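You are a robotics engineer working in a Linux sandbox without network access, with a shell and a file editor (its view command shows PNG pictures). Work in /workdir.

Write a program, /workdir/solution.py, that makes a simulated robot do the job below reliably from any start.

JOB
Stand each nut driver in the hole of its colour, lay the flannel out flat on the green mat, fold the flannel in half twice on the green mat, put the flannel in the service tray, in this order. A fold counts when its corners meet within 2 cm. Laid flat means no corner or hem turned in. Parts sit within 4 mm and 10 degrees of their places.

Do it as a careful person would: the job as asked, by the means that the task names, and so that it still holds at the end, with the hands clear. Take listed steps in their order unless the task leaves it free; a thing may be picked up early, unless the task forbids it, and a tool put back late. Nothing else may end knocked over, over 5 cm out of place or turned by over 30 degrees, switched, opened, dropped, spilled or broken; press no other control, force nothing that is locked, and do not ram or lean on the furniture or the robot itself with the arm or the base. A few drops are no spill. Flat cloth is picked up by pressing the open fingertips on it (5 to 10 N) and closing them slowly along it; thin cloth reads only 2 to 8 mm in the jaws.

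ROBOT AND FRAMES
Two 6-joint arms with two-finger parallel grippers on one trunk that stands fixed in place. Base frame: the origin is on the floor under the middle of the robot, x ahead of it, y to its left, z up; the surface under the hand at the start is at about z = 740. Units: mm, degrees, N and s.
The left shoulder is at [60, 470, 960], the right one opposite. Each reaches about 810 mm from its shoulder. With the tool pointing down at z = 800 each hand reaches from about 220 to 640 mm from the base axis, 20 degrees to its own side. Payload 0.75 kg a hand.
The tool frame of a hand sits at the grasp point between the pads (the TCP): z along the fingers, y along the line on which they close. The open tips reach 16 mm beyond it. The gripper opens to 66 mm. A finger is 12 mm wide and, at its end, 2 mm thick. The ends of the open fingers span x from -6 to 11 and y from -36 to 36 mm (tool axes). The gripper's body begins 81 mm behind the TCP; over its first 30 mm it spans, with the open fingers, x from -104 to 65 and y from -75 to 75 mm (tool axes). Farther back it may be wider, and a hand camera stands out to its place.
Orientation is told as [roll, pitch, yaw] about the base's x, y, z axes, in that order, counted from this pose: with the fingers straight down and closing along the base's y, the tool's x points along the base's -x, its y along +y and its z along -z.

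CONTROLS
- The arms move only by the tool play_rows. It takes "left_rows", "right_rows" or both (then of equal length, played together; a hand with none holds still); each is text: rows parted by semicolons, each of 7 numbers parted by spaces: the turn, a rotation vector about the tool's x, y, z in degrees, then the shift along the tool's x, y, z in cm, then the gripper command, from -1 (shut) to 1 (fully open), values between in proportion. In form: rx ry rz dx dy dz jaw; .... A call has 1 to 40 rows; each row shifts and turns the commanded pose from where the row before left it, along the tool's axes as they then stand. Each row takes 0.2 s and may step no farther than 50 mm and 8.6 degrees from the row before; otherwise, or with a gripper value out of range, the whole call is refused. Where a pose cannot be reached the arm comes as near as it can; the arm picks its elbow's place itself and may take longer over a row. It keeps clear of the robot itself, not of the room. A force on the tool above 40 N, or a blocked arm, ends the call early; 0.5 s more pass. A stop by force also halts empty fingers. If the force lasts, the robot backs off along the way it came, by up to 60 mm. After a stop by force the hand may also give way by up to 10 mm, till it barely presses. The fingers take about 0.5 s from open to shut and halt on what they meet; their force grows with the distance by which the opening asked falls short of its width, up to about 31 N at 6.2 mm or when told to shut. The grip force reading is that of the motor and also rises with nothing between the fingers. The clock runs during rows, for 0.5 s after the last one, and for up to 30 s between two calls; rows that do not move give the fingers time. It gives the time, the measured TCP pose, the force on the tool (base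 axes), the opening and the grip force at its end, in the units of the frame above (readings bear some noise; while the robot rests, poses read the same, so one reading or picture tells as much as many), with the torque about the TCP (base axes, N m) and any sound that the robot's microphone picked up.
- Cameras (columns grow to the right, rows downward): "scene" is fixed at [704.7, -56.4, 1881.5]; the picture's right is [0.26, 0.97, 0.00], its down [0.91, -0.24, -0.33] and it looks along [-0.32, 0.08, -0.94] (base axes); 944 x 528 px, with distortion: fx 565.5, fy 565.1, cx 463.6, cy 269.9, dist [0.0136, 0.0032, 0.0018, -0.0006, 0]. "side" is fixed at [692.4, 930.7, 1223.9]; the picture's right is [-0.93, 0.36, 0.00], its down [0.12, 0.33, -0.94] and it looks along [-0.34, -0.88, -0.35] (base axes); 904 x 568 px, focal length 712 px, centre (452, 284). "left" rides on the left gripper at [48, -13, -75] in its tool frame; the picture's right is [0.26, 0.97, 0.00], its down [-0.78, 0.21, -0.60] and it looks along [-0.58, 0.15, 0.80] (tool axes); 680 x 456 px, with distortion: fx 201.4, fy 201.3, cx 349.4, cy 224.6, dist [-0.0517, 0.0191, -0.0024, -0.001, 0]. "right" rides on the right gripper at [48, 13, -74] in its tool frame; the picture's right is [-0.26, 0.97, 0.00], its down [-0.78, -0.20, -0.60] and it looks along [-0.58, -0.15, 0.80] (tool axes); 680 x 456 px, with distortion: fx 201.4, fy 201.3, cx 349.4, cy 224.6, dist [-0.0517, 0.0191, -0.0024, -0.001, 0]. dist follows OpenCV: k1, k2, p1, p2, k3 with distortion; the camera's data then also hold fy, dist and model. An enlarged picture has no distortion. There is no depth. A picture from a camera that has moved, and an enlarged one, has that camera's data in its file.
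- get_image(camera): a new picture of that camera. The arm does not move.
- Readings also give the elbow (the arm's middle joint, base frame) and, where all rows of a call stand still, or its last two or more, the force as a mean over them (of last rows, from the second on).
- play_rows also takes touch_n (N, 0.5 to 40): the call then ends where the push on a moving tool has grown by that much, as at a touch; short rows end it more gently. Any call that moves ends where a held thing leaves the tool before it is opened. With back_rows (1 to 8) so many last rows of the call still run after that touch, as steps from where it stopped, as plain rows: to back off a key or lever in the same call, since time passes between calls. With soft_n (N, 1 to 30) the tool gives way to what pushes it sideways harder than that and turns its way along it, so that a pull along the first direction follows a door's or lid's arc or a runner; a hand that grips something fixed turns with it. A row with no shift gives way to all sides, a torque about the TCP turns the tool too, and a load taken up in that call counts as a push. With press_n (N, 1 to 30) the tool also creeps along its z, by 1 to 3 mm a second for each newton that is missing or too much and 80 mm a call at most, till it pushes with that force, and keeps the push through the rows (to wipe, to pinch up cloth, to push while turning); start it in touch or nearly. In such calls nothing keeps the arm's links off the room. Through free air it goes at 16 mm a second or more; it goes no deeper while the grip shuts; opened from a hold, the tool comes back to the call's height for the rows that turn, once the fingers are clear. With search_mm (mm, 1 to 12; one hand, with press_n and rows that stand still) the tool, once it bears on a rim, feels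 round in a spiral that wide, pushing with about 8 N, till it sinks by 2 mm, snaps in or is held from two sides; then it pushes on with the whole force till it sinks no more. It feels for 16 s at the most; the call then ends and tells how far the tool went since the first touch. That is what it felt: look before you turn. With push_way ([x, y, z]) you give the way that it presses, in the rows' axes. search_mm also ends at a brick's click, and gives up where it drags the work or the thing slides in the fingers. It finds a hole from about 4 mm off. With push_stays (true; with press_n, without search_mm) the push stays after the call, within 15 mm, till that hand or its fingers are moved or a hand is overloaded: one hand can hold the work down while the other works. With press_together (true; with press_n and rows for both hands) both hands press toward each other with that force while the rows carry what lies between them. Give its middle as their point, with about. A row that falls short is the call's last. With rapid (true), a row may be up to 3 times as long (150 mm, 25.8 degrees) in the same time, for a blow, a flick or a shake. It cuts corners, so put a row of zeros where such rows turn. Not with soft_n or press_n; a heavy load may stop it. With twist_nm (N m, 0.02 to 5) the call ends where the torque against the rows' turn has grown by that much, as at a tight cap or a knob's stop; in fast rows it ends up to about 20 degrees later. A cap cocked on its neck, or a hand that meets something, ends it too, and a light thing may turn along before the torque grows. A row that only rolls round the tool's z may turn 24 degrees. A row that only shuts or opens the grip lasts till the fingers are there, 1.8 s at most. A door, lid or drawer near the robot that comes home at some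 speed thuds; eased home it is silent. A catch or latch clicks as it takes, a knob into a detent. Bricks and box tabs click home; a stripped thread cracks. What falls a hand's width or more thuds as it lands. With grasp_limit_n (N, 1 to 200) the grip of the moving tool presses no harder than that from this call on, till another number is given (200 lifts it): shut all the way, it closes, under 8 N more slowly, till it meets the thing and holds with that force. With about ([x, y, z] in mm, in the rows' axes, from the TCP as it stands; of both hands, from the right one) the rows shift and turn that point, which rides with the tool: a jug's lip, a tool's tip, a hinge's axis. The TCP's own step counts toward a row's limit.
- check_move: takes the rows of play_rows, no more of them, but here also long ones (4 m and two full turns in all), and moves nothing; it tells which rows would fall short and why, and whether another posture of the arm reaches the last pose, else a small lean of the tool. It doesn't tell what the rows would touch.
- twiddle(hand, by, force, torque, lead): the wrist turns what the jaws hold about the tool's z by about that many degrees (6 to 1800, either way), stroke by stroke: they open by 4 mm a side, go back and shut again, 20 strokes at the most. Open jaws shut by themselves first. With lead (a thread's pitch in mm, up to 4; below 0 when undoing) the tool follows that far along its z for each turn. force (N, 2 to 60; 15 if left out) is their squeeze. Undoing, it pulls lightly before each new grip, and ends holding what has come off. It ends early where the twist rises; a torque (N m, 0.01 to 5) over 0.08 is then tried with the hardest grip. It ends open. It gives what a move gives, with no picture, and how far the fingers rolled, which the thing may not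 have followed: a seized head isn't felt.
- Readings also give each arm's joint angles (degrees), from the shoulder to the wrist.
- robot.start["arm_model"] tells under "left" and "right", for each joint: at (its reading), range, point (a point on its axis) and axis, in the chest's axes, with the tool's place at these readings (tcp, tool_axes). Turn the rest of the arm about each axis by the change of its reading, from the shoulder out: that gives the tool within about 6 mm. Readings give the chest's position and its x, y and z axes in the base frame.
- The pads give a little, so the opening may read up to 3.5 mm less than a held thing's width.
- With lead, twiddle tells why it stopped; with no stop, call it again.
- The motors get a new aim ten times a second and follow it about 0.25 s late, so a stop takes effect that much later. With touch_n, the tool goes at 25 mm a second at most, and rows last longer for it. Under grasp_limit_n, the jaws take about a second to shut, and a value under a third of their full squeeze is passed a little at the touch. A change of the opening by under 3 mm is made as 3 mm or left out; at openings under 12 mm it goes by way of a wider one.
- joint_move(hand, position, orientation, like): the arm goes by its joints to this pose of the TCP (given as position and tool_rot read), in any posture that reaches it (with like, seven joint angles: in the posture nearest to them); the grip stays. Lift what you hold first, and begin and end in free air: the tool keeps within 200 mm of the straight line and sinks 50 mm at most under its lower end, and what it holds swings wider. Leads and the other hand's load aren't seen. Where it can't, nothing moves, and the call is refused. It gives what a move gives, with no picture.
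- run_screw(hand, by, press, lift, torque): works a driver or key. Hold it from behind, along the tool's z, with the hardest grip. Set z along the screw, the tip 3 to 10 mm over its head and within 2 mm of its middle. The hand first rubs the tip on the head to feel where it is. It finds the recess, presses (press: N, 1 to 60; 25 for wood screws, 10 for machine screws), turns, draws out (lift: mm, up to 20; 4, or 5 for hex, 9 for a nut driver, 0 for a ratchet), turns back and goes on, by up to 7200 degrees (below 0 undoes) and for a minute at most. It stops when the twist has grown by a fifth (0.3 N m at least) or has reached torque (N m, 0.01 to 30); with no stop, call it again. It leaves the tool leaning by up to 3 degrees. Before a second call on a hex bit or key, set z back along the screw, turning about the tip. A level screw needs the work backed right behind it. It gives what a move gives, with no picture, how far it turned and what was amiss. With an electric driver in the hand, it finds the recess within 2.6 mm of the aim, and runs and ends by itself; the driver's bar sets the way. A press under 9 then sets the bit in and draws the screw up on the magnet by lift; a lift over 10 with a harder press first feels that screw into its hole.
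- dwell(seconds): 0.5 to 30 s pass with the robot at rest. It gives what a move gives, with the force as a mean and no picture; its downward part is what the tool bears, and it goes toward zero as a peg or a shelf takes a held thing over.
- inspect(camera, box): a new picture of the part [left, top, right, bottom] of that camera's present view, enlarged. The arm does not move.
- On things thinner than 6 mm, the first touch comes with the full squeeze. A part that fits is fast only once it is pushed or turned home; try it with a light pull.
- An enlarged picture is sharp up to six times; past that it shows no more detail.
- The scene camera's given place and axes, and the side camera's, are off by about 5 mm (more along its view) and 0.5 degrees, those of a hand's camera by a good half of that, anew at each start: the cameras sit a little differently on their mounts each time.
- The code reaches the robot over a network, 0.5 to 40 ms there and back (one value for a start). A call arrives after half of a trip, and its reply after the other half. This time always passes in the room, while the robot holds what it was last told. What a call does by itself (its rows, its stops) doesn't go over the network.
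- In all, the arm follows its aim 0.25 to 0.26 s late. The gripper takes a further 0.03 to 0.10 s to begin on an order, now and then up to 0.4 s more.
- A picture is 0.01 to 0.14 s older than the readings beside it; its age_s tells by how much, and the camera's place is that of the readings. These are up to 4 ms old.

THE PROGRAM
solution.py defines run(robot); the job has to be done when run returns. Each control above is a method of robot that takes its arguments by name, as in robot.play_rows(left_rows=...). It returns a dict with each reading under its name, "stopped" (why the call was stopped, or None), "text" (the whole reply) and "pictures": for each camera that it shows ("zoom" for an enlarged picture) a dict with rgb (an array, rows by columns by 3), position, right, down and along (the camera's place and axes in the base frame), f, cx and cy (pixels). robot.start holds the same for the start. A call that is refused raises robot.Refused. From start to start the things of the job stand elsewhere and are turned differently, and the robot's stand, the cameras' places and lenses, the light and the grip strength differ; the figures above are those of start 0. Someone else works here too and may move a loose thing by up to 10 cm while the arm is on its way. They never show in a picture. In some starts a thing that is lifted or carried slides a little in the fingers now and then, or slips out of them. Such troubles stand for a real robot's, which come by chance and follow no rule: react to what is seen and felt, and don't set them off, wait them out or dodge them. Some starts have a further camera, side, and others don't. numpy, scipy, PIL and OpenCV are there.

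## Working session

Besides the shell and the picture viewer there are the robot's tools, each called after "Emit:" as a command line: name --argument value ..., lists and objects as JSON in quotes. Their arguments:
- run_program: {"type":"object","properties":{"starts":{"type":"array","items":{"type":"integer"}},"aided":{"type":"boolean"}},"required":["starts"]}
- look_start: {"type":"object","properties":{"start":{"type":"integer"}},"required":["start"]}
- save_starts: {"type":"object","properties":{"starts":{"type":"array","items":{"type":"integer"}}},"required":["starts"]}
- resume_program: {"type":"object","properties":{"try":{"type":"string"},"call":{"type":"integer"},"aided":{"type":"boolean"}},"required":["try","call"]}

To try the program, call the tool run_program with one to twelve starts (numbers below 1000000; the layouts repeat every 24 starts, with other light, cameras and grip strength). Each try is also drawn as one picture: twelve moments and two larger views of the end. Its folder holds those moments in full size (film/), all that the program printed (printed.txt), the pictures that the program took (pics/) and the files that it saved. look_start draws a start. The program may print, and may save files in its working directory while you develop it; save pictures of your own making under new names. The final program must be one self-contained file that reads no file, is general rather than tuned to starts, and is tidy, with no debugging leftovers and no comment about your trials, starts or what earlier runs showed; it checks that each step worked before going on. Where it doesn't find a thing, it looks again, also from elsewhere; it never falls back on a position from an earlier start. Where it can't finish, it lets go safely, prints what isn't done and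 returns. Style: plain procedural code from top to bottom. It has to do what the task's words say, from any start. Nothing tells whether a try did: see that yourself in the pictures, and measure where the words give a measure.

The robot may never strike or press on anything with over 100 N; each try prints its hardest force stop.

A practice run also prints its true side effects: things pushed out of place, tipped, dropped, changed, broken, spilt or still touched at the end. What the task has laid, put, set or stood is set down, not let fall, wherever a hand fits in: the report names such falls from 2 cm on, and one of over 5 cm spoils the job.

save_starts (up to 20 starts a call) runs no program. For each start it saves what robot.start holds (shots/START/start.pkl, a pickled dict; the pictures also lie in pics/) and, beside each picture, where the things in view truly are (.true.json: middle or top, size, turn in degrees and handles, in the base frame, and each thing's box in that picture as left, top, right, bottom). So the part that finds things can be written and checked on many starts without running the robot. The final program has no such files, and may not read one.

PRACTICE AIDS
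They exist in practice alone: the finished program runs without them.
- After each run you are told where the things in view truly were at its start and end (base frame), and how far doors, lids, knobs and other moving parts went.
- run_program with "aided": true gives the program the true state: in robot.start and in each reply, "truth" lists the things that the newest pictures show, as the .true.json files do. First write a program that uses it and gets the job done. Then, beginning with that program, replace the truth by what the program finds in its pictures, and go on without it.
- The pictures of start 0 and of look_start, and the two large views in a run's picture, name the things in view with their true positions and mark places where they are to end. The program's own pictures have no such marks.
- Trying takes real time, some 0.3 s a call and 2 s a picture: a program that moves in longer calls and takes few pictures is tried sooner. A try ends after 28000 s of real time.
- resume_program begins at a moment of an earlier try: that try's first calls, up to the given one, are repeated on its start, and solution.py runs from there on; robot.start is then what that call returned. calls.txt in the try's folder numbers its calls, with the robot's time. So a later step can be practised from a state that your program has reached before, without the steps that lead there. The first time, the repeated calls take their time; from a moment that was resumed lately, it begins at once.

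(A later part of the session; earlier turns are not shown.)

```bash
cd /workdir && cat src/d_motion.py src/m_stowing.py src/z_run.py src/y_dev.py
```

```text
# ---------------------------------------------------------------- moving the arms
# The joints stick: each comes to rest short of its command. So the command leads the wanted
# angle in the direction of travel, by a lag that is learned on the way.

USUAL_LAG = np.array([[-0.25, -1.0, -0.7, -0.5, -0.35, -0.6], [0.25, 0.3, 0.7, 0.5, 0.35, 0.6]])
GRIPPER_CORNERS = np.array([[x, side * y, z] for side in (-1, 1) for x, y, z in (
    (5, 36, 16), (14, 38, -15), (22, 42, -45), (65, 45, -81), (0, 75, -81), (0, 75, -92), (-104, 25, -81), (-55, 0, -70))], float)
GRIPPER_FACES = ConvexHull(GRIPPER_CORNERS).equations
TRAVEL_Z = 915.0


def read_pose(reply, hand):
    axes = Rotation.from_euler("xyz", reply[hand + "_tool_rot"], degrees=True).as_matrix() @ FINGERS_DOWN
    return np.array(reply[hand + "_position"], float), axes


def note(reply):
    S.last = reply
    for hand in HANDS:
        rounded = np.delete(reply[hand + "_joint angles"], 2) * JOINT_SIGN[hand]
        S.reading[hand] = solve_near(hand, *read_pose(reply, hand), rounded, TCP, 3.0, AS_READ)


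def forget_calibration():
    S.model = {hand: np.zeros(11) for hand in HANDS}
    S.mount = {name: np.zeros(6) for name in HANDS + ("scene",)}
    S.holes = {}


def begin(robot):
    S.robot, S.reading, S.tray, S.standing, S.lying = robot, {}, None, set(), {}
    forget_calibration()
    note(robot.start)
    S.goal = dict(S.reading)
    S.command = {hand: read_pose(robot.start, hand) for hand in HANDS}
    S.lead = {hand: np.zeros(6) for hand in HANDS}
    S.lag = {hand: USUAL_LAG.copy() for hand in HANDS}
    S.opening = {hand: FULLY_OPEN for hand in HANDS}
    S.adrift = {hand: True for hand in HANDS}
    S.misses = {hand: 0 for hand in HANDS}
    S.lens = {"scene": robot.start["pictures"]["scene"]}
    for hand in HANDS:
        place, axes = S.command[hand]
        S.lens[hand] = shifted(robot.start["pictures"][hand], axes.T, -axes.T @ place)


def width(hand):
    return S.last[hand + "_width"]


def now_at(hand, point=TIP):
    return tool_pose(hand, S.reading[hand], point)


def aimed_at(hand, point=TIP):
    return tool_pose(hand, S.goal[hand], point)


def go_by_joints(hand, q):
    """Command joint angles outright, which needs no straight path; returns whether that worked."""
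    place, axes = tool_pose(hand, q, TCP, AS_READ)
    angles = Rotation.from_matrix(axes @ FINGERS_DOWN).as_euler("xyz", degrees=True)
    try:
        note(S.robot.joint_move(hand=hand, position=place.tolist(), orientation=angles.tolist(),
                                like=np.insert(q * JOINT_SIGN[hand], 2, 0.0).tolist()))
    except S.robot.Refused as refusal:
        log("joint move refused", refusal)  # DEV
        return False
    S.command[hand], S.adrift[hand] = (place, axes), bool(S.last["stopped"])
    report([hand], 0, {"joints": 1}, S.last["stopped"])  # DEV
    return not S.adrift[hand]


def bulge(hand, q):
    """How far the fingertips stray from the straight line when the joints go to these angles."""
    ends = [tool_pose(hand, angles, TIP)[0] for angles in (S.reading[hand], q, (S.reading[hand] + q) / 2)]
    return length(ends[2] - (ends[0] + ends[1]) / 2)


def rows_for(commands, openings):
    """Rows of text, the pose that each leaves commanded and the command that each belongs to."""
    rows, poses, sources = {hand: [] for hand in commands}, {hand: [S.command[hand]] for hand in commands}, []
    for i in range(len(next(iter(commands.values())))):
        aims = {hand: tool_pose(hand, commands[hand][i], TCP, AS_READ) for hand in commands}
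        moves = {hand: (aims[hand][0] - poses[hand][-1][0], turn_of(poses[hand][-1][1].T @ aims[hand][1]))
                 for hand in commands}
        parts = max(int(max(length(shift) / 49.5, length(turn) / 8.5)) + 1 for shift, turn in moves.values())
        sources += [i] * parts
        for hand, (shift, turn) in moves.items():
            for _ in range(parts):
                place, axes = poses[hand][-1]
                jaw = 2 * openings[hand][i] / FULLY_OPEN - 1
                rows[hand].append(" ".join("%.4f" % v for v in (*turn / parts, *axes.T @ shift / parts / 10, jaw)))
                poses[hand].append((place + shift / parts, axes @ turned(turn / parts)))
    return rows, poses, sources


def play(commands, openings, **options):
    """Play commanded joint angles as rows; returns why the robot stopped early, or None."""
    rows, poses, sources = rows_for(commands, openings)
    for first in range(0, len(sources), 40):
        note(S.robot.play_rows(**{hand + "_rows": "; ".join(rows[hand][first:first + 40]) for hand in rows}, **options))
        stopped, short = S.last["stopped"], re.search(r"row (\d+):.*short", S.last["text"])
        for hand in commands:
            S.command[hand] = poses[hand][min(first + 40, len(sources))]
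            S.opening[hand] = openings[hand][-1]
        report(commands, len(sources), options, stopped or (short and "fell short"))  # DEV
        if short and not stopped:
            i = sources[first + int(short.group(1)) - 1]
            if "body" not in S.last["text"] and all(
                    bulge(hand, commands[hand][i]) < 15 and go_by_joints(hand, commands[hand][i]) for hand in commands):
                rest = [{hand: values[hand][i + 1:] for hand in commands} for values in (commands, openings)]
                return play(*rest, **options)
            stopped = "out of reach"
        if not stopped and "press_n" not in options and any(
                length(read_pose(S.last, hand)[0] - S.command[hand][0]) > 50 for hand in commands):
            stopped = "far from its command"
            log("FAR FROM COMMAND")  # DEV
        if stopped or "press_n" in options:
            for hand in commands:
                axes = S.command[hand][1]
                S.goal[hand] = S.reading[hand]
                place, read_axes = tool_pose(hand, S.goal[hand] + S.lead[hand], TCP, AS_READ)
                S.command[hand] = (place, axes if length(turn_of(axes.T @ read_axes)) < 3 else read_axes)
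                S.adrift[hand] = True
        if stopped:
            return stopped
    return None


def follow(paths, opening=None, **options):
    """Move through joint angles, one row each, the hands together."""
    count = max(len(path) for path in paths.values())
    commands, openings = {}, {}
    for hand, path in paths.items():
        commands[hand] = []
        for q in list(path) + [path[-1]] * (count - len(path)):
            if np.abs(q - S.goal[hand]).max() > 1e-6:
                S.lead[hand] = np.clip(S.lead[hand] + 8 * (q - S.goal[hand]), *S.lag[hand])
            S.goal[hand] = q
            commands[hand].append(q + S.lead[hand])
        openings[hand] = np.broadcast_to(S.opening[hand] if opening is None else opening, count)
    return play(commands, openings, **options)


def anchor(hand):
    """In free air, set the command afresh after a stop has left it unknown."""
    q = S.reading[hand]
    if S.adrift[hand] and go_by_joints(hand, q + S.lead[hand]):
        S.goal[hand] = q


def settle(hands, tolerance=2.0, point=TIP):
    """In free air, nudge the joints that are off until the tool has come to where it is wanted."""
    for turn in range(4):
        commands = {}
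        for hand in hands:
            if np.abs(S.goal[hand] - S.reading[hand]).max() > 3:
                S.goal[hand] = solve_near(hand, *aimed_at(hand, point), S.reading[hand], point)
            miss, lead, lag = S.goal[hand] - S.reading[hand], S.lead[hand], S.lag[hand]
            pushing = np.array([lead <= lag[0] + 1e-6, lead >= lag[1] - 1e-6])
            if turn == 0 and not S.adrift[hand]:
                lag[:] = np.sort(np.clip(lag + 0.4 * miss * pushing, USUAL_LAG - 1.2, USUAL_LAG + 1.2), 0)
            place = now_at(hand, point)[0]
            if length(place - aimed_at(hand, point)[0]) > tolerance:
                _, _, spins, points = arm_chain(hand, S.reading[hand])
                matters = np.radians(np.abs(miss)) * length(np.cross(spins, place - points)) > 0.4 * tolerance
                middle, half = lag.mean(0), 0.4 * (lag[1] - lag[0])
                nudged = np.where(miss > 0, np.maximum(lead + 0.8 * miss, middle + half),
                                  np.minimum(lead + 0.8 * miss, middle - half))
                S.lead[hand] = np.where(matters, nudged, lead)
                if matters.any():
                    commands[hand] = [S.goal[hand] + S.lead[hand]]
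        if not commands or play(commands, {hand: [S.opening[hand]] for hand in commands}):
            return


def line(hand, start, place, axes=None, point=TIP, step=36.0, count=None):
    """Joint angles along a straight line from those at `start`."""
    from_place, from_axes = tool_pose(hand, start, point)
    turn = np.zeros(3) if axes is None else turn_of(from_axes.T @ axes)
    count = count or int(max(length(place - from_place) / step, length(turn) / 6.5)) + 1
    path = [start]
    for share in np.arange(1, count + 1) / count:
        aim = from_place + share * (place - from_place)
        path.append(solve_near(hand, aim, from_axes @ turned(share * turn), path[-1], point))
    return path[1:]


def move(hand, place, axes=None, point=TIP, step=36.0, opening=None, **options):
    return follow({hand: line(hand, S.goal[hand], place, axes, point, step)}, opening, **options)


def headroom(hand, q, load=(), ground=830.0):
    """How far the gripper and its load are above the ground and the things that stand on it."""
    points, as_read = (place + np.vstack([GRIPPER_CORNERS, *load]) @ axes.T
                       for place, axes in (tool_pose(hand, q), tool_pose(hand, q, TCP, AS_READ)))
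    tops = np.where(np.minimum(points[:, 0], as_read[:, 0]) < 182, 864.0, ground)
    if S.holes:
        if ground > 730:
            tops[within(S.tray, TRAY_OUTSIDE, points, 60 if ground > 785 else 0)] = 778.0
        elif not within(S.tray, TRAY_INSIDE, tool_pose(hand, q, TIP)[0], -45):
            tops[within(S.tray, TRAY_OUTSIDE, points)] = 765.0
        tops[within(S.tray, ((-25, -165), (25, 165)), points, 15)] = RAIL_Z + 8
        for colour in S.standing:
            tops[length(points[:, :2] - S.holes[colour]) < 42] = 888.0
    return (points[:, 2] - tops).min()


def arms_apart(hand, q):
    """The width of the widest upright gap between this arm and the other one as it stands."""
    ways, spread = direction(np.arange(0, 360, 10.0)), []
    for arm, angles in ((hand, q), (other_hand(hand), S.reading[other_hand(hand)])):
        place, axes, _, joints = arm_chain(arm, angles)
        spread.append(((place + GRIPPER_CORNERS @ axes.T)[:, :2] @ ways, joints[:, :2] @ ways))
    return np.max(np.minimum(spread[0][0].min(0), spread[0][1].min(0) - 45) - np.maximum(spread[1][0].max(0), spread[1][1].max(0) + 45))


def swing(hand, start, end, load=(), spare=20.0, step=40.0):
    """Joint angles from one posture to another, raised where the gripper would come too low."""
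    poses = [tool_pose(hand, start + share * (end - start)) for share in np.linspace(0, 1, 13)]
    count = int(12 * max(max(length(b[0] - a[0]) / step, length(turn_of(a[1].T @ b[1])) / 7.0)
                         for a, b in zip(poses, poses[1:]))) + 1
    count = max(count, int(np.abs(end - start).max() / 9) + 1)
    path = start + np.linspace(0, 1, count + 1)[:, None] * (end - start)
    for _ in range(3):
        lack = np.array([max(0.0, spare - headroom(hand, q, load)) for q in path])
        lack[[0, -1]] = 0
        if lack.max() < 2:
            break
        rows = np.arange(len(path))
        lift = np.max(lack[:, None] - 15.0 * np.abs(rows[:, None] - rows), 0).clip(0)
        for i in rows[1:-1]:
            place, axes = tool_pose(hand, path[i])
            path[i] = solve_near(hand, place + lift[i] * UP, axes, path[i], TCP, 1.5)
    return list(path[1:])


def rise(hand, start, z):
    """Joint angles that take the fingertips straight up to a height, if they are lower."""
    tip = tool_pose(hand, start, TIP)[0]
    return line(hand, start, at_height(tip, z)) if tip[2] < z - 2 else [start]


def travel(hand, end, opening=None, floor=TRAVEL_Z):
    """Take an empty hand up, across and down to a posture."""
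    for attempt in range(3):
        up = rise(hand, S.goal[hand], floor + 60 * attempt)
        down = rise(hand, end, floor + 60 * attempt)[::-1]
        if S.adrift[hand]:
            follow({hand: up})
            anchor(hand)
            up = [S.goal[hand]]
        if attempt == 2 and go_by_joints(hand, down[0]):
            S.goal[hand], up = down[0], down[:1]
        stopped = follow({hand: up + swing(hand, up[-1], down[0]) + down[1:] + [end]}, opening)
        if not stopped:
            if np.abs(S.reading[hand] - end).max() > 12 and bulge(hand, end) < 25:
                go_by_joints(hand, end + S.lead[hand])
            return
    raise Trouble("the %s arm was stopped on its way: %s" % (hand, stopped))


def nearest_posture(hand, options):
    return min(options, key=lambda q: np.abs(q - S.goal[hand]).sum())


def set_opening(hands, opening, rows=2, **options):
    return follow({hand: [S.goal[hand]] * rows for hand in hands}, opening, **options)


def parking(hand, region):
    """A posture near the shoulder in which the hand hides nothing of a region from above."""
    outline = cv2.convexHull(project(camera_at("scene"), region).astype(np.float32))
    for inward in (0, 25, 50, 75):
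        yaw = -inward if hand == "left" else inward
        place = at_height(SHOULDER[hand][:2] + 190 * direction(yaw), 990)
        q = nearest_posture(hand, postures(hand, place, tool_axes(yaw)))
        position, axes = tool_pose(hand, q)
        pixels = project(camera_at("scene"), position + GRIPPER_CORNERS @ axes.T)
        if all(cv2.pointPolygonTest(outline, tuple(pixel), True) < -4 for pixel in pixels):
            break
    return q


def park(hands, region):
    for hand in hands:
        q = parking(hand, region)
        if np.abs(q - S.goal[hand]).max() > 3:
            travel(hand, q)


def mat_corners(margin=0.0):
    return at_height(from_frame(S.mat, (MAT_HALF + margin) * np.array([[-1, -1], [1, -1], [1, 1], [-1, 1]])), TABLE_Z)


def tray_corners(margin=0.0):
    (x0, y0), (x1, y1) = np.add(TRAY_OUTSIDE, [[-margin], [margin]])
    return at_height(from_frame(S.tray, [[x0, y0], [x1, y0], [x1, y1], [x0, y1]]), TRAY_FLOOR_Z)


# ---------------------------------------------------------------- putting the flannel in the tray

WALL = TRAY_INSIDE[0][1]  # the inside of the wall next to the mat, in the tray's y
TRAY_LANE = -160.0  # in the tray's x: where the hand keeps clear of the nut drivers


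def last_fold(packet, expected):
    """The middle of the last fold, which lies opposite the striped hems, and the heading from those hems to it."""
    corners = oblong(packet)
    middles = (corners + np.roll(corners, -1, 0)) / 2
    ways, scores = unit(np.roll(middles, 2, 0) - middles), []
    for middle, way in zip(middles, ways):
        band = middle + np.arange(-60, 61, 4)[:, None, None] * across(way) + np.arange(12, 45, 2)[:, None] * way
        scores.append(value_at(packet, packet.stripes, band).max(1).mean() + 0.3 * way @ direction(expected))
    side = np.argmax(scores)
    log("striped", np.array(scores) * 10, "depth", length(middles[side - 2] - middles[side]))  # DEV
    return middles[side - 2], heading(ways[side])


def draw_on_to_wall():
    """With the right hand, draw the flannel round by the fold that it holds, and leave that on the tray's wall."""
    start = to_frame(S.mat, aimed_at("right")[0])
    move("right", above_mat(from_frame(S.mat, start + [0, 25]), 55), tool_axes(S.mat[2]), step=10)
    for x, y, turn in ((50, 25, 30), (100, 55, 65), (125, 115, 105), (115, 200, 150), (85, 300, 180)):
        glide([{"right": above_mat(from_frame(S.mat, start + [x, y]), 55)}], {"right": S.mat[2] + turn}, 18)
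    ends = [above_mat(from_frame(S.tray, [x, WALL + 12]), height) for height in range(62, 111, 8) for x in np.arange(TRAY_LANE, -216, -5)]
    end = next((end for end in ends if reaching("right", end, 90) is not None), ends[-1])
    log("wall end", to_frame(S.tray, end), end[2] - TABLE_Z)  # DEV
    glide([{"right": above_mat(end[:2] - 150 * direction(S.tray[2] + 90), 55)}, {"right": end}], step=18)
    settle(["right"], 4.0)
    gaps("wall", S.mat[2] - 90); zsnap(square_round(end, 130, TABLE_Z + 10))  # DEV
    leave_edge(["right"])


def draw_into_tray(packet, fold, way):
    """With the left hand, take the fold from the tray's wall, and draw the flannel on to the floor."""
    spot = fold - min(32, to_frame(S.tray, fold)[1] - WALL - 8) * direction(way)
    if take_jutting_end("left", packet, spot, way, (16, 38), 58):
        for y, height, tilt in ((-70, 52, 45), (30, 50, 35), (65, 28, 30)):
            lead_edge({"left": from_frame(S.tray, [TRAY_LANE, y])}, S.tray[2] + 90, height, tilt)
            gaps("drag", way + 180); zsnap(square_round(aimed_at("left")[0], 150, TABLE_Z + 10))  # DEV
        leave_edge(["left"])


def stow_flannel():
    """Draw the folded flannel into the tray by its last fold."""
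    middle, way = S.mat[:2], S.mat[2] - 90
    for _ in range(12):
        packet = look_at_cloth(middle=middle)
        fold, way = last_fold(packet, way)
        inside, turn = to_frame(S.tray, fold)[1] - WALL, wrap(S.mat[2] - 90 - way)
        log("PACKET", sides_of(oblong(packet))[:2], "fold at", to_frame(S.mat, fold), "way %.0f inside %.0f" % (way, inside)); save_state("packet%d" % S.count); gaps("look", way + 180)  # DEV
        if within(S.tray, TRAY_INSIDE, packet.outline, 3).all():
            topsnap(packet.middle, 130); zsnap(square_round(packet.middle, 130, TABLE_Z))  # DEV
            return check_fold(packet, way + 180, STRIP_DEPTH, PACKET_LENGTH)
        try:
            if inside > 110:
                slide(packet, fold - np.arange(45, 100, 10)[:, None] * direction(way), from_frame(S.tray, [TRAY_LANE, 95]) - fold)
            elif inside > 14:
                draw_into_tray(packet, fold, way)
            elif abs(turn) > 20:
                slide(packet, [packet.middle], from_frame(S.mat, [near_limit() + 120, -60]) - packet.middle, 1.03 * turn)
                way += turn
            else:
                take_at_edge(packet, STRIP_DEPTH / 2, -32)
                draw_on_to_wall()
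                middle, way = from_frame(S.mat, [0, 200]), way + 180
        except Mishap as mishap:
            log("MISHAP stow", mishap)  # DEV
            let_go(HANDS)
    raise Trouble("the folded flannel could not be brought into the tray")


# ---------------------------------------------------------------- the job

def clear_away():
    """Put down what is still held, and take the hands out of the way."""
    if min(S.opening.values()) == 0:
        put_down()
    park(HANDS, square_round(np.array([480.0, 0.0]), 300, TABLE_Z))


def run(robot):
    begin(robot)
    steps = [("finding the mat and the holes", survey), ("standing the nut drivers", stand_drivers),
             ("laying the flannel flat and folding it", fold_flannel), ("putting the flannel in the tray", stow_flannel)]
    try:
        while steps:
            steps[0][1]()
            save_state("after%d" % (4 - len(steps)))  # DEV
            steps.pop(0)
        print("Done.")
    except (Trouble, robot.Refused) as trouble:
        print("Not done: %s (%s)." % ("; ".join(name for name, _ in steps), trouble))
        import traceback; log(traceback.format_exc())  # DEV
        try:
            clear_away()
        except (Trouble, robot.Refused) as trouble:
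            print("The hands could not be taken out of the way (%s)." % trouble)
#DEVFILE
np.set_printoptions(precision=1, suppress=True, linewidth=250)
T0 = time.time(); S.debug = None; S.size = 0; S.cap = 2700
def log(*a):
    with open("log.txt", "a") as f: print(*a, file=f)
def report(hands, n, options, stopped):
    r = S.last
    log("[%4.0f %6.1f] n%d" % (time.time() - T0, r["t"], n), {k: v for k, v in options.items() if k != "push_way"} or "",
        *["| %s %s e%s q%s F%s w%.1f g%.0f" % (h[0], now_at(h)[0], now_at(h)[0] - aimed_at(h)[0], S.reading[h].round().astype(int), np.round(r[h + "_ft_force"]).astype(int), width(h), r[h + "_grasp_force"]) for h in hands], stopped or "")
    if stopped or "press_n" in options and any(length(now_at(h)[0] - aimed_at(h)[0]) > 22 for h in hands): log("      TEXT", " ".join(l for l in r["text"].split("\n") if not l.startswith(("left_", "right_", "chest", "t:")))[:500])
def save_state(name):
    pickle.dump({k: v for k, v in vars(S).items() if k not in ("robot",)}, open(name + ".pkl", "wb"))
    log("STATE", name, "t", S.last["t"])
def load_state(robot, path):
    vars(S).update(pickle.load(open(path, "rb"))); S.robot = robot; S.cap = 2700; S.misses = getattr(S, 'misses', {h: 0 for h in HANDS})
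def keep(name, obj): pickle.dump(obj, open(name + ".pkl", "wb"))
def show(name, rgb): cv2.imwrite(name + ".jpg", np.clip(rgb, 0, 255).astype(np.uint8)[..., ::-1])


def record(name, camera):
    S.count = getattr(S, "count", 0) + 1
    c = dict(camera); c["rgb"] = cv2.imencode(".jpg", camera["rgb"][..., ::-1], [cv2.IMWRITE_JPEG_QUALITY, 96])[1]
    keep("c%03d_%s" % (S.count, name), dict(camera=c, truth=getattr(S, "truth", None), tray=S.tray, mat=getattr(S, "mat", None), holes=S.holes,
         tool={h: now_at(h, TCP) for h in HANDS}, held=getattr(S, "held", None), t=S.last["t"]))
    log("   pic c%03d_%s" % (S.count, name))




def describe(cloth):
    t = [o for o in (S.truth or []) if o["name"] == "flannel" and "own_corners" in o]
    if t: log("TRUTH", np.array(t[0]["own_corners"]).astype(int).tolist(), {k: v for k, v in t[0].items() if k in ("lies_open", "top_z", "foot_top_z", "folds")})
    if cloth is None: return log("no cloth")
    log("cloth share %.2f" % cloth.share, [(*c.place.round().astype(int).tolist(), int(c.angle), round(float(c.likeness), 2)) for c in cloth.corners])
    im = cloth.view.copy(); cell = lambda p: tuple(int(round(v)) for v in ((np.asarray(p)[:2] - cloth.origin) / CLOTH_CELL)[::-1])
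    for p in cloth.outline[::2]: cv2.circle(im, cell(p), 0, (255, 0, 255), -1)
    for c in cloth.corners:
        cv2.circle(im, cell(c.place), 4, (255, 255, 255), 1)
        if c.likeness > 0.3: cv2.line(im, cell(c.place), cell(c.place + 40 * c.likeness * direction(c.long)), (0, 255, 255), 2)
    for k, p in enumerate(t[0]["own_corners"] if t else []): cv2.putText(im, str(k), tuple(np.add(cell(p), (-4, 4)).tolist()), 0, 0.45, (0, 0, 255), 2)
    show("v%03d" % S.count, im)
def snap(name="side"):
    try: r = S.robot.get_image(camera=name)
    except Exception as e: name = "scene"; r = S.robot.get_image(camera=name)
    show("s%03d_%.0f_%s" % (S.count, S.last["t"], name), r["pictures"][name]["rgb"])
    t = [o for o in (r.get("truth") or []) if o["name"] == "flannel" and "own_corners" in o]
    if t and 0: log("HANG", (max(now_at(h)[0][2] for h in HANDS if S.opening[h] == 0) - np.array(t[0]["own_corners"])[:, 2]).astype(int) if min(S.opening.values()) == 0 else "")
def true_corners():
    return np.array([o for o in S.truth if o["name"] == "flannel" and "own_corners" in o][0]["own_corners"], float)
def take_over(robot, path):
    load_state(robot, path); note(robot.start); S.goal = dict(S.reading)
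    for h in HANDS:
        S.command[h] = read_pose(robot.start, h); S.opening[h] = 0.0 if width(h) < 12 else FULLY_OPEN; S.adrift[h] = True; S.lead[h] = np.zeros(6); anchor(h)
def variant(first):
    import os
    k = max(int(n[:3]) for n in os.listdir('/workdir/runs') if n[:3].isdigit()); log("VARIANT", os.getcwd(), k, k - first)
    return k - first
def tell(tag):
    take_close_up("scene", mat_corners(70)); c = true_corners(); d = c[:, None] - c
    log("TRUTH", tag, c.astype(int).tolist(), "3d %.0f xy %.0f" % (length(d).max(), length(d[..., :2]).max()), [o["top_z"] for o in S.truth if o["name"] == "flannel"])
def zsnap(points):
    if 'side' not in S.robot.start['pictures'] and not getattr(S, 'side', False): return
    r = S.robot.get_image(camera="side")["pictures"]["side"]; p = project(r, points); c = p.mean(0); h = np.abs(p - c).max()
    z = S.robot.inspect(camera="side", box=[int(c[0] - h), int(c[1] - h * .6), int(c[0] + h), int(c[1] + h * .6)])
    show("h%03d_%.0f" % (S.count, S.last["t"]), z["pictures"]["zoom"]["rgb"])
def truth_now():
    S.truth = S.robot.get_image(camera="scene")["truth"]; return true_corners()
def tipsnap(hands=HANDS, half=45):
    for hand in hands:
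        p, a = now_at(hand); cam = take_close_up(hand, p + np.array([[0, -half, -half], [0, half, -half], [0, half, half * .6], [0, -half, half * .6]]) @ a.T); show("h%03d_%s" % (S.count, hand), cam["rgb"])
    c = truth_now(); log("TIPS", *[(c[np.argmin(length(c - now_at(h)[0] + [0, 0, -3]))] - now_at(h)[0]).astype(int) for h in hands], [width(h) for h in hands])
def topsnap(centre, half=115, z=748):
    cam = take_close_up("scene", square_round(centre, half, z)); show("h%03d_top" % S.count, top_view(cam, centre[:2], half, z, 0.4)[0]); log("TOP", S.count, centre, true_corners().astype(int).tolist())
def pairs(tag):
    c = true_corners(); d = c[:, None] - c; o = np.argsort(length(d[0])); p = [(0, o[1]), tuple(o[2:])]
    log("PAIRS", tag, *["3d %.0f xy %.0f" % (length(c[a] - c[b]), length((c[a] - c[b])[:2])) for a, b in p])
def gaps(tag, way, fold=None):
    """true corner offsets against the lowest corner, along `way` (toward the hems) and to the left of it"""
    c = truth_now(); a = direction(way); d = c[:, None] - c; rel = lambda p, q: np.r_[(p - q)[:2] @ a, (p - q)[:2] @ across(a), (p - q)[2]].round().astype(int).tolist()
    if fold:
        o = np.argsort(c[:, :2] @ across(a))[::-1]; ps = [sorted(p, key=lambda k: c[k, 2]) for p in (o[:2], o[2:])]
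        log("GAPS1", tag, *[rel(c[t], c[b]) for b, t in ps], "3d %.0f" % max(length(c[t] - c[b]) for b, t in ps))
    else:
        b = np.argmin(c[:, 2]); log("GAPS2", tag, *[rel(c[(b + k) % 4], c[b]) for k in (1, 2, 3)], "3d %.0f xy %.0f" % (length(d).max(), length(d[..., :2]).max()))
def corner_snaps(cloth, way):
    for side in (45, -45): topsnap(outermost(cloth, way + side) - 25 * direction(way + side), 60)
```

```bash
cd /workdir && cat src/j_cloth_moves.py
```

```text
# ---------------------------------------------------------------- handling the flannel

PINCH_OPENING, SWEEP_OPENING, HANDS_APART = 38.0, 44.0, 235.0
SWEEP_TILTS = (1.5, -1.0, 4.0, -3.0)  # a hand goes on to the next after a miss
PATS = np.array([[26, 26], [9, 30], [30, 9], [9, 9]])  # how far from a corner, along both its edges


class Mishap(Trouble):
    """The flannel was missed or lost, and has to be looked at afresh."""


def reaching(hand, place, twist):
    """The posture at a place with the fingers leaning outward no more than is needed, or None."""
    for lean in range(0, 100, 2):
        axes = tool_axes(bearing(hand, place), lean) @ about_z(-twist)
        for q in postures(hand, place, axes, TIP, 1):
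            if q[2] > 36 and abs(q[3]) < 90:
                return q
    return None


def reach_at(hand, height):
    """How far from its shoulder a hand can carry the flannel at a height above the mat."""
    for radius in range(min(810, int(700 + height)), 500, -5):
        if reaching(hand, at_height(SHOULDER[hand][:2] + [radius, 0], TABLE_Z + height), 0) is not None:
            break
    return radius - 5.0


def yaw_of(hand):
    """Where the hand would face if its lean away from the shoulder were taken out."""
    place, axes = aimed_at(hand)
    side = at_height(across(direction(bearing(hand, place))), 0)
    return bearing(hand, place) + np.degrees(np.arctan2(side @ -axes[:, 0], side @ axes[:, 1]))


def holds_cloth(hand):
    return 0.7 < width(hand) < 25


def carry(paths):
    """Follow paths with the flannel. The fingers hardly feel it, so only the next look tells whether it was lost."""
    for _ in range(4):
        stopped = follow(paths)
        if not stopped or all(np.abs(path[-1] - S.reading[hand]).max() < 4 for hand, path in paths.items()):
            return
        if "left the tool" not in stopped:
            break
        done = np.argmin(sum(length(np.array(path) - S.reading[hand]) for hand, path in paths.items()))
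        paths = {hand: path[done + 1:] or path[-1:] for hand, path in paths.items()}
        for hand in paths:
            anchor(hand)
    raise Mishap(stopped)


def glide(stations, yaws=None, step=26.0):
    """Carry the flannel through stations, each with a place for every hand, leaning as the reach needs."""
    routes = {hand: np.array([aimed_at(hand)[0]] + [station[hand] for station in stations]) for hand in stations[0]}
    run = np.r_[0, np.cumsum(np.max([length(np.diff(places, axis=0)) for places in routes.values()], 0) + 1e-6)]
    first = {hand: yaw_of(hand) for hand in routes}
    spin = {hand: wrap(yaws[hand] - first[hand]) if yaws else 0.0 for hand in routes}
    count = int(max(run[-1] / step, *(abs(angle) / 7 for angle in spin.values()))) + 1
    paths = {}
    for hand, places in routes.items():
        q, paths[hand] = S.goal[hand], []
        for share in np.arange(1, count + 1) / count:
            place = np.array([np.interp(share * run[-1], run, places[:, i]) for i in range(3)])
            twist = np.clip(first[hand] + share * spin[hand] - bearing(hand, place), -150, 150)
            ideal, axes = reaching(hand, place, twist), tool_pose(hand, q)[1]
            turn = np.zeros(3) if ideal is None else turn_of(axes.T @ tool_pose(hand, ideal)[1])
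            q = solve_near(hand, place, axes @ turned(turn * min(1.0, 14.0 / (length(turn) + 1e-9))), q)
            paths[hand].append(q)
    carry(paths)


def above_mat(place, height):
    return at_height(place, TABLE_Z + height)


def abreast(left, span, height, way=None):
    """A station with the left hand over a place and the right hand a span from it, by default along the mat."""
    way = S.mat[2] - 90 if way is None else way
    return {"left": above_mat(left, height), "right": above_mat(left[:2] + span * direction(way), height)}


def span_of(where=now_at):
    return length(where("left")[0] - where("right")[0])


def hang_up(left, height, yaws):
    """Raise the flannel that both hands hold, till it hangs between them along the mat."""
    start, gap = aimed_at("left")[0], aimed_at("right")[0] - aimed_at("left")[0]
    span, way = max(length(gap) - 20, HANDS_APART), heading(gap)
    glide([abreast(start[:2] + share ** 2 * (left - start[:2]), span, 60 + np.sqrt(share) * (height - 60),
                   way + share * wrap(S.mat[2] - 90 - way)) for share in (0.1, 0.3, 0.5, 0.75, 1)], yaws)


def stretch():
    """Part the hands till the flannel holds them back; returns the span at which it is just straight."""
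    left = aimed_at("left")[0]
    slack = np.clip(span_of(aimed_at) - span_of(), -4, 4)
    while span_of(aimed_at) - span_of() < slack + 8:
        if span_of() > LONG_SIDE + 45:
            raise Mishap("the flannel does not hang between the hands")
        glide([abreast(left, span_of(aimed_at) + 13, left[2] - TABLE_Z)])
    log("SPAN", span_of()); snap()  # DEV
    return span_of()


def tipped(axes, toward, angle):
    """These axes, turned so that the fingertips point more toward a heading."""
    return turned(angle * at_height(direction(toward - 90), 0)) @ axes


def low_pose(hand, spots, yaw, toward=0.0, tilt=0.0, ground=TABLE_Z, most=48):
    """The least lean with which the fingertips can touch the ground at these spots, or None."""
    outward = 1 if abs(wrap(yaw - bearing(hand, spots[0]))) <= 90 else -1
    for lean in range(0, most + 1, 4):
        axes = tipped(tool_axes(yaw, outward * lean), toward, tilt)
        options = [[q for q in postures(hand, at_height(spot, ground - 6), axes, TIP, 1)
                    if q[2] > 34 and abs(q[3]) < 100 and headroom(hand, q, ground=TABLE_Z - 20) > 0] for spot in spots]
        if all(options):
            return SimpleNamespace(hand=hand, spot=spots[0], yaw=yaw, lean=lean, axes=axes, posture=options[0][0])
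    return None


def facing(hand, place, line_heading):
    """Of the two ways along a line, the one that leads away from the shoulder."""
    return bearing(hand, place) + wrap(line_heading - bearing(hand, place), 180)


def plan_pinch(hand, cloth, target, shun=()):
    """Where and how both fingers can press on the cloth nearest to a target; None if out of reach."""
    grid = target + np.stack(np.mgrid[-60:61:2, -60:61:2], -1).reshape(-1, 2)
    grid = grid[within(S.mat, (-MAT_HALF, MAT_HALF), grid, -3)]
    feet = np.array([[x, y] for x in (-5, 5) for y in (-PINCH_OPENING / 2 - 1.5, PINCH_OPENING / 2 + 1.5)])
    plans = []
    for turn in np.arange(-90, 90, 7.5) if len(grid) else []:
        yaw = bearing(hand, target) + turn
        cramped = value_at(cloth, cloth.depth, grid[:, None] + from_frame(np.array([0, 0, yaw]), feet)).min(1) < 4
        plan = not cramped.all() and low_pose(hand, [grid[np.argmin(length(grid - target) + 1000 * cramped)]], yaw)
        if plan and arms_apart(hand, plan.posture) > 38:
            plan.cost = length(plan.spot - target) + 0.25 * plan.lean + 0.04 * abs(turn)
            plan.cost += sum(max(0.0, 20 - 0.5 * abs(wrap(yaw - failed, 180))) for failed in shun)
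            plans.append(plan)
    return min(plans, key=lambda plan: plan.cost, default=None)


def plan_sweep(hand, edge, inward, yaw):
    """How one finger, on the mat before an edge, can sweep all layers up against the other; None if out of reach."""
    spots = [edge + (share * SWEEP_OPENING - 6) * direction(inward) for share in (0.5, 1)]
    plan = low_pose(hand, spots, yaw, inward, SWEEP_TILTS[S.misses[hand] % len(SWEEP_TILTS)])
    if plan:
        plan.inward = inward
    return plan


def hover(plans, cloth, opening, top):
    """Bring the open fingers over their spots; returns whether the flannel still lies as it was seen."""
    for plan in plans:
        travel(plan.hand, line(plan.hand, plan.posture, above_mat(plan.spot, top + 20))[-1], opening, TABLE_Z + top + 80)
    settle([plan.hand for plan in plans], 2.0)
    return lies_as_before(cloth)


def close_on_cloth(plans, paths, openings, press, regrips=0):
    """Shut the fingers while they press on the mat and follow their paths, and lift them; returns whether that went through.

    The grip stays weak where the last bit of the order is left out; only opening a little cures that.
    """
    down = list(unit(sum(plan.axes.T @ -UP for plan in plans)))
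    stopped = follow(paths, openings, press_n=press, push_way=down)
    if stopped and "left the tool" in stopped:
        stopped = follow({hand: path[-4:] for hand, path in paths.items()}, 0.0, press_n=press, push_way=down)
    if stopped:
        log("CLOSE STOPPED")  # DEV
        let_go(list(paths), openings[0])
        return False
    for _ in range(regrips):
        weak = [hand for hand in paths if S.last[hand + "_grasp_force"] < 12 and width(hand) < 5]
        if weak:
            follow({hand: [S.goal[hand]] * 4 for hand in weak}, [10, 0, 0, 0], press_n=4.0, push_way=down)
    log("GRIP", [(plan.hand, int(plan.yaw), plan.lean, plan.spot, now_at(plan.hand)[0], width(plan.hand)) for plan in plans])  # DEV
    draw_off({hand: 38 * UP for hand in paths}, 9)
    for hand in paths:
        anchor(hand)
    log("HELD", "sweep" if hasattr(plans[0], "inward") else "pinch", [(width(hand), int(S.last[hand + "_grasp_force"])) for hand in paths])  # DEV
    return True


def pinch(plan, cloth, top):
    """Pinch up a ridge of the top layer; returns whether that worked."""
    if not hover([plan], cloth, PINCH_OPENING, top):
        return False
    move(plan.hand, above_mat(plan.spot, 2), plan.axes, step=7)
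    openings = PINCH_OPENING * np.r_[1, np.linspace(1, 0, 6), 0]
    return close_on_cloth([plan], {plan.hand: [S.goal[plan.hand]] * 8}, openings, 7.0) and holds_cloth(plan.hand)


def sweep(plans, cloth):
    """Take an edge, with all its layers, between the fingers; returns whether that worked."""
    shares, paths = np.r_[0, 0, np.linspace(0, 0.7, 8), 1, 1, 1, 1], {}
    if not hover(plans, cloth, SWEEP_OPENING, 20.0):
        return False
    follow({plan.hand: line(plan.hand, S.goal[plan.hand], above_mat(plan.spot, 4), count=6) for plan in plans})
    for plan in plans:
        q, paths[plan.hand] = S.goal[plan.hand], []
        for share in shares:
            place = above_mat(plan.spot + share * SWEEP_OPENING / 2 * direction(plan.inward), 4)
            q = solve_near(plan.hand, place, tipped(plan.axes, plan.inward, 6.0 * share ** 1.5), q)
            paths[plan.hand].append(q)
    if not close_on_cloth(plans, paths, SWEEP_OPENING * (1 - shares), 4.0, 3):
        return False
    empty = [hand for hand in HANDS if width(hand) < 0.4]
    for hand in empty:
        S.misses[hand] += 1
    if empty:
        log("SWEEP MISSED", empty, S.misses); tipsnap(half=60)  # DEV
        draw_off({hand: -20 * UP for hand in HANDS}, 9)
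        leave_edge()
    return not empty


def draw_off(shifts, step):
    follow({hand: line(hand, S.goal[hand], aimed_at(hand)[0] + shift, step=step) for hand, shift in shifts.items()})


def slide(cloth, spots, shift, turn=0.0):
    """Press both fingertips on the flannel at the first spot in reach, slide it along the mat, and then turn it."""
    spots = np.array(spots)[value_at(cloth, cloth.depth, spots) > 42]
    plans = (low_pose(hand, [spot, spot + shift], bearing(hand, spot + shift) - turn / 2) for spot in spots for hand in HANDS[::-1])
    plan = next(filter(None, plans), None)
    log("slide", shift, turn, plan and (plan.hand, plan.spot, plan.lean))  # DEV
    if plan and hover([plan], cloth, FULLY_OPEN, 25.0):
        hand, end = plan.hand, above_mat(plan.spot + shift + 6 * unit(shift), 4)
        move(hand, above_mat(plan.spot, 4), step=7)
        path = [S.goal[hand]] * 3 + line(hand, S.goal[hand], end, step=8)
        for angle in np.linspace(0, turn, int(abs(turn) / 6) + 1)[1:]:
            path.append(solve_near(hand, end, about_z(angle) @ plan.axes, path[-1]))
        follow({hand: path}, press_n=3.0, push_way=list(plan.axes.T @ -UP))
        draw_off({hand: 60 * UP}, 12)


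def let_go(hands, opening=30.0):
    """Open the fingers where they are and draw them up out of the cloth."""
    set_opening(hands, opening)
    draw_off({hand: 60 * UP for hand in hands}, 15)


def lead_edge(ends, way, height, tilt, most=48, ahead=0.0):
    """Lead a held edge along a heading to each hand's place, the fingertips trailing by a tilt as far as the reach allows."""
    poses = {}
    for hand, end in ends.items():
        yaw = yaw_of(hand) + wrap(way + 90 - yaw_of(hand), 180)
        spots = [end[:2], end[:2] + ahead * direction(way)]
        options = (low_pose(hand, spots, yaw, way + 180, less, TABLE_Z + height + 4, most) for less in range(tilt, -61, -5))
        pose = next(filter(None, options), None)
        poses[hand] = (above_mat(end, height), pose.axes if pose else None)
        log("lead edge", hand, to_frame(S.mat, end), height, tilt, pose and (pose.lean, int(np.degrees(np.arcsin(-pose.axes[:2, 2] @ direction(way))))))  # DEV
    count = max(len(line(hand, S.goal[hand], *poses[hand], step=14)) for hand in ends)
    carry({hand: line(hand, S.goal[hand], *poses[hand], count=count) for hand in ends})


def leave_edge(hands=HANDS):
    """Open the fingers while they rise, so that the edge springs flat."""
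    follow({hand: line(hand, S.goal[hand], aimed_at(hand)[0] + 12 * UP, count=5) for hand in hands}, [12, 24, 40, 56, 64])
    draw_off({hand: 30 * UP for hand in hands}, 12)


def come_over(spots, poses, height):
    """Bring the shut fingertips over the first of these spots, in the first pose that reaches all; returns that, or None."""
    hands = HANDS if to_frame(S.mat, spots[0])[1] > 60 else HANDS[::-1]
    plan = next(filter(None, (low_pose(hand, spots, *pose) for hand in hands for pose in poses(hand))), None)
    log("come over", len(spots), to_frame(S.mat, spots[0]), plan and (plan.hand, plan.lean))  # DEV
    if plan:
        if arms_apart(plan.hand, plan.posture) < 60:
            park([other_hand(plan.hand)], mat_corners(10))
        travel(plan.hand, line(plan.hand, plan.posture, above_mat(plan.spot, height))[-1], 0.0, TABLE_Z + 60)
        settle([plan.hand], 2.0)
    return plan


def comb(start, way, layers, tilt=3.0):
    """Hold the top layer down with one finger, and with the other stroke out along a heading what is turned in."""
    plan = come_over([start, start + FULLY_OPEN / 2 * direction(way)], lambda hand: [(facing(hand, start, way + 90), way, tilt)], 40)
    if plan:
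        hand, openings = plan.hand, np.r_[0, 0, np.linspace(0, FULLY_OPEN, 8), FULLY_OPEN]
        height = 3 + 2 * layers
        move(hand, above_mat(start, height), step=8)
        places = (above_mat(start + half * direction(way), height + half * np.radians(tilt)) for half in openings / 2)
        follow({hand: [line(hand, S.goal[hand], place)[-1] for place in places]}, openings, press_n=3.0, push_way=list(plan.axes.T @ -UP))
        draw_off({hand: 45 * UP}, 12)
        anchor(hand)


def pat(spots, layers):
    """Pat these spots with the shut fingertips, so that creases lie flat."""
    plan = come_over(spots, lambda hand: [(bearing(hand, spots[0]), S.mat[2] + 180, tilt) for tilt in (0, 10, 20, 30)], 32)
    if plan:
        path = [S.goal[plan.hand]]
        for spot in spots:
            for height in (32, 32, 20, 9, 0, -5, -5, 10, 24, 32):
                path += line(plan.hand, path[-1], above_mat(spot, height + 2 * (layers - 1)), plan.axes)
        follow({plan.hand: path[3:]})
        move(plan.hand, above_mat(spots[-1], 70), step=20, opening=30.0)


def pat_corner(cloth, way, layers):
    """Pat the corner that lies farthest along a heading."""
    pat(outermost(cloth, way) - PATS @ [direction(way - 45), direction(way + 45)], layers)


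def put_down():
    """After a mishap, lower whatever may still hang in the fingers on to the mat and let it go."""
    hands = [hand for hand in HANDS if S.opening[hand] == 0]
    spots = from_frame(S.mat, np.linspace([-40, 0], [-150, 190], 20))
    for _ in range(2):
        try:
            for hand in hands:
                anchor(hand)
            if hands and max(aimed_at(hand)[0][2] for hand in hands) > TABLE_Z + 70:
                spot = spots[np.argmax(distance_from(hands[0], spots) < 730)]
                if len(hands) == 2:
                    spot = from_frame(S.mat, np.maximum(to_frame(S.mat, spot), [-200, HANDS_APART / 2]))
                stations = (abreast(spot, HANDS_APART * (len(hands) - 1), height) for height in (300, 60))
                glide([{hand: station[hand] for hand in hands} for station in stations])
            break
        except Mishap:
            continue
    let_go(hands or HANDS)
```

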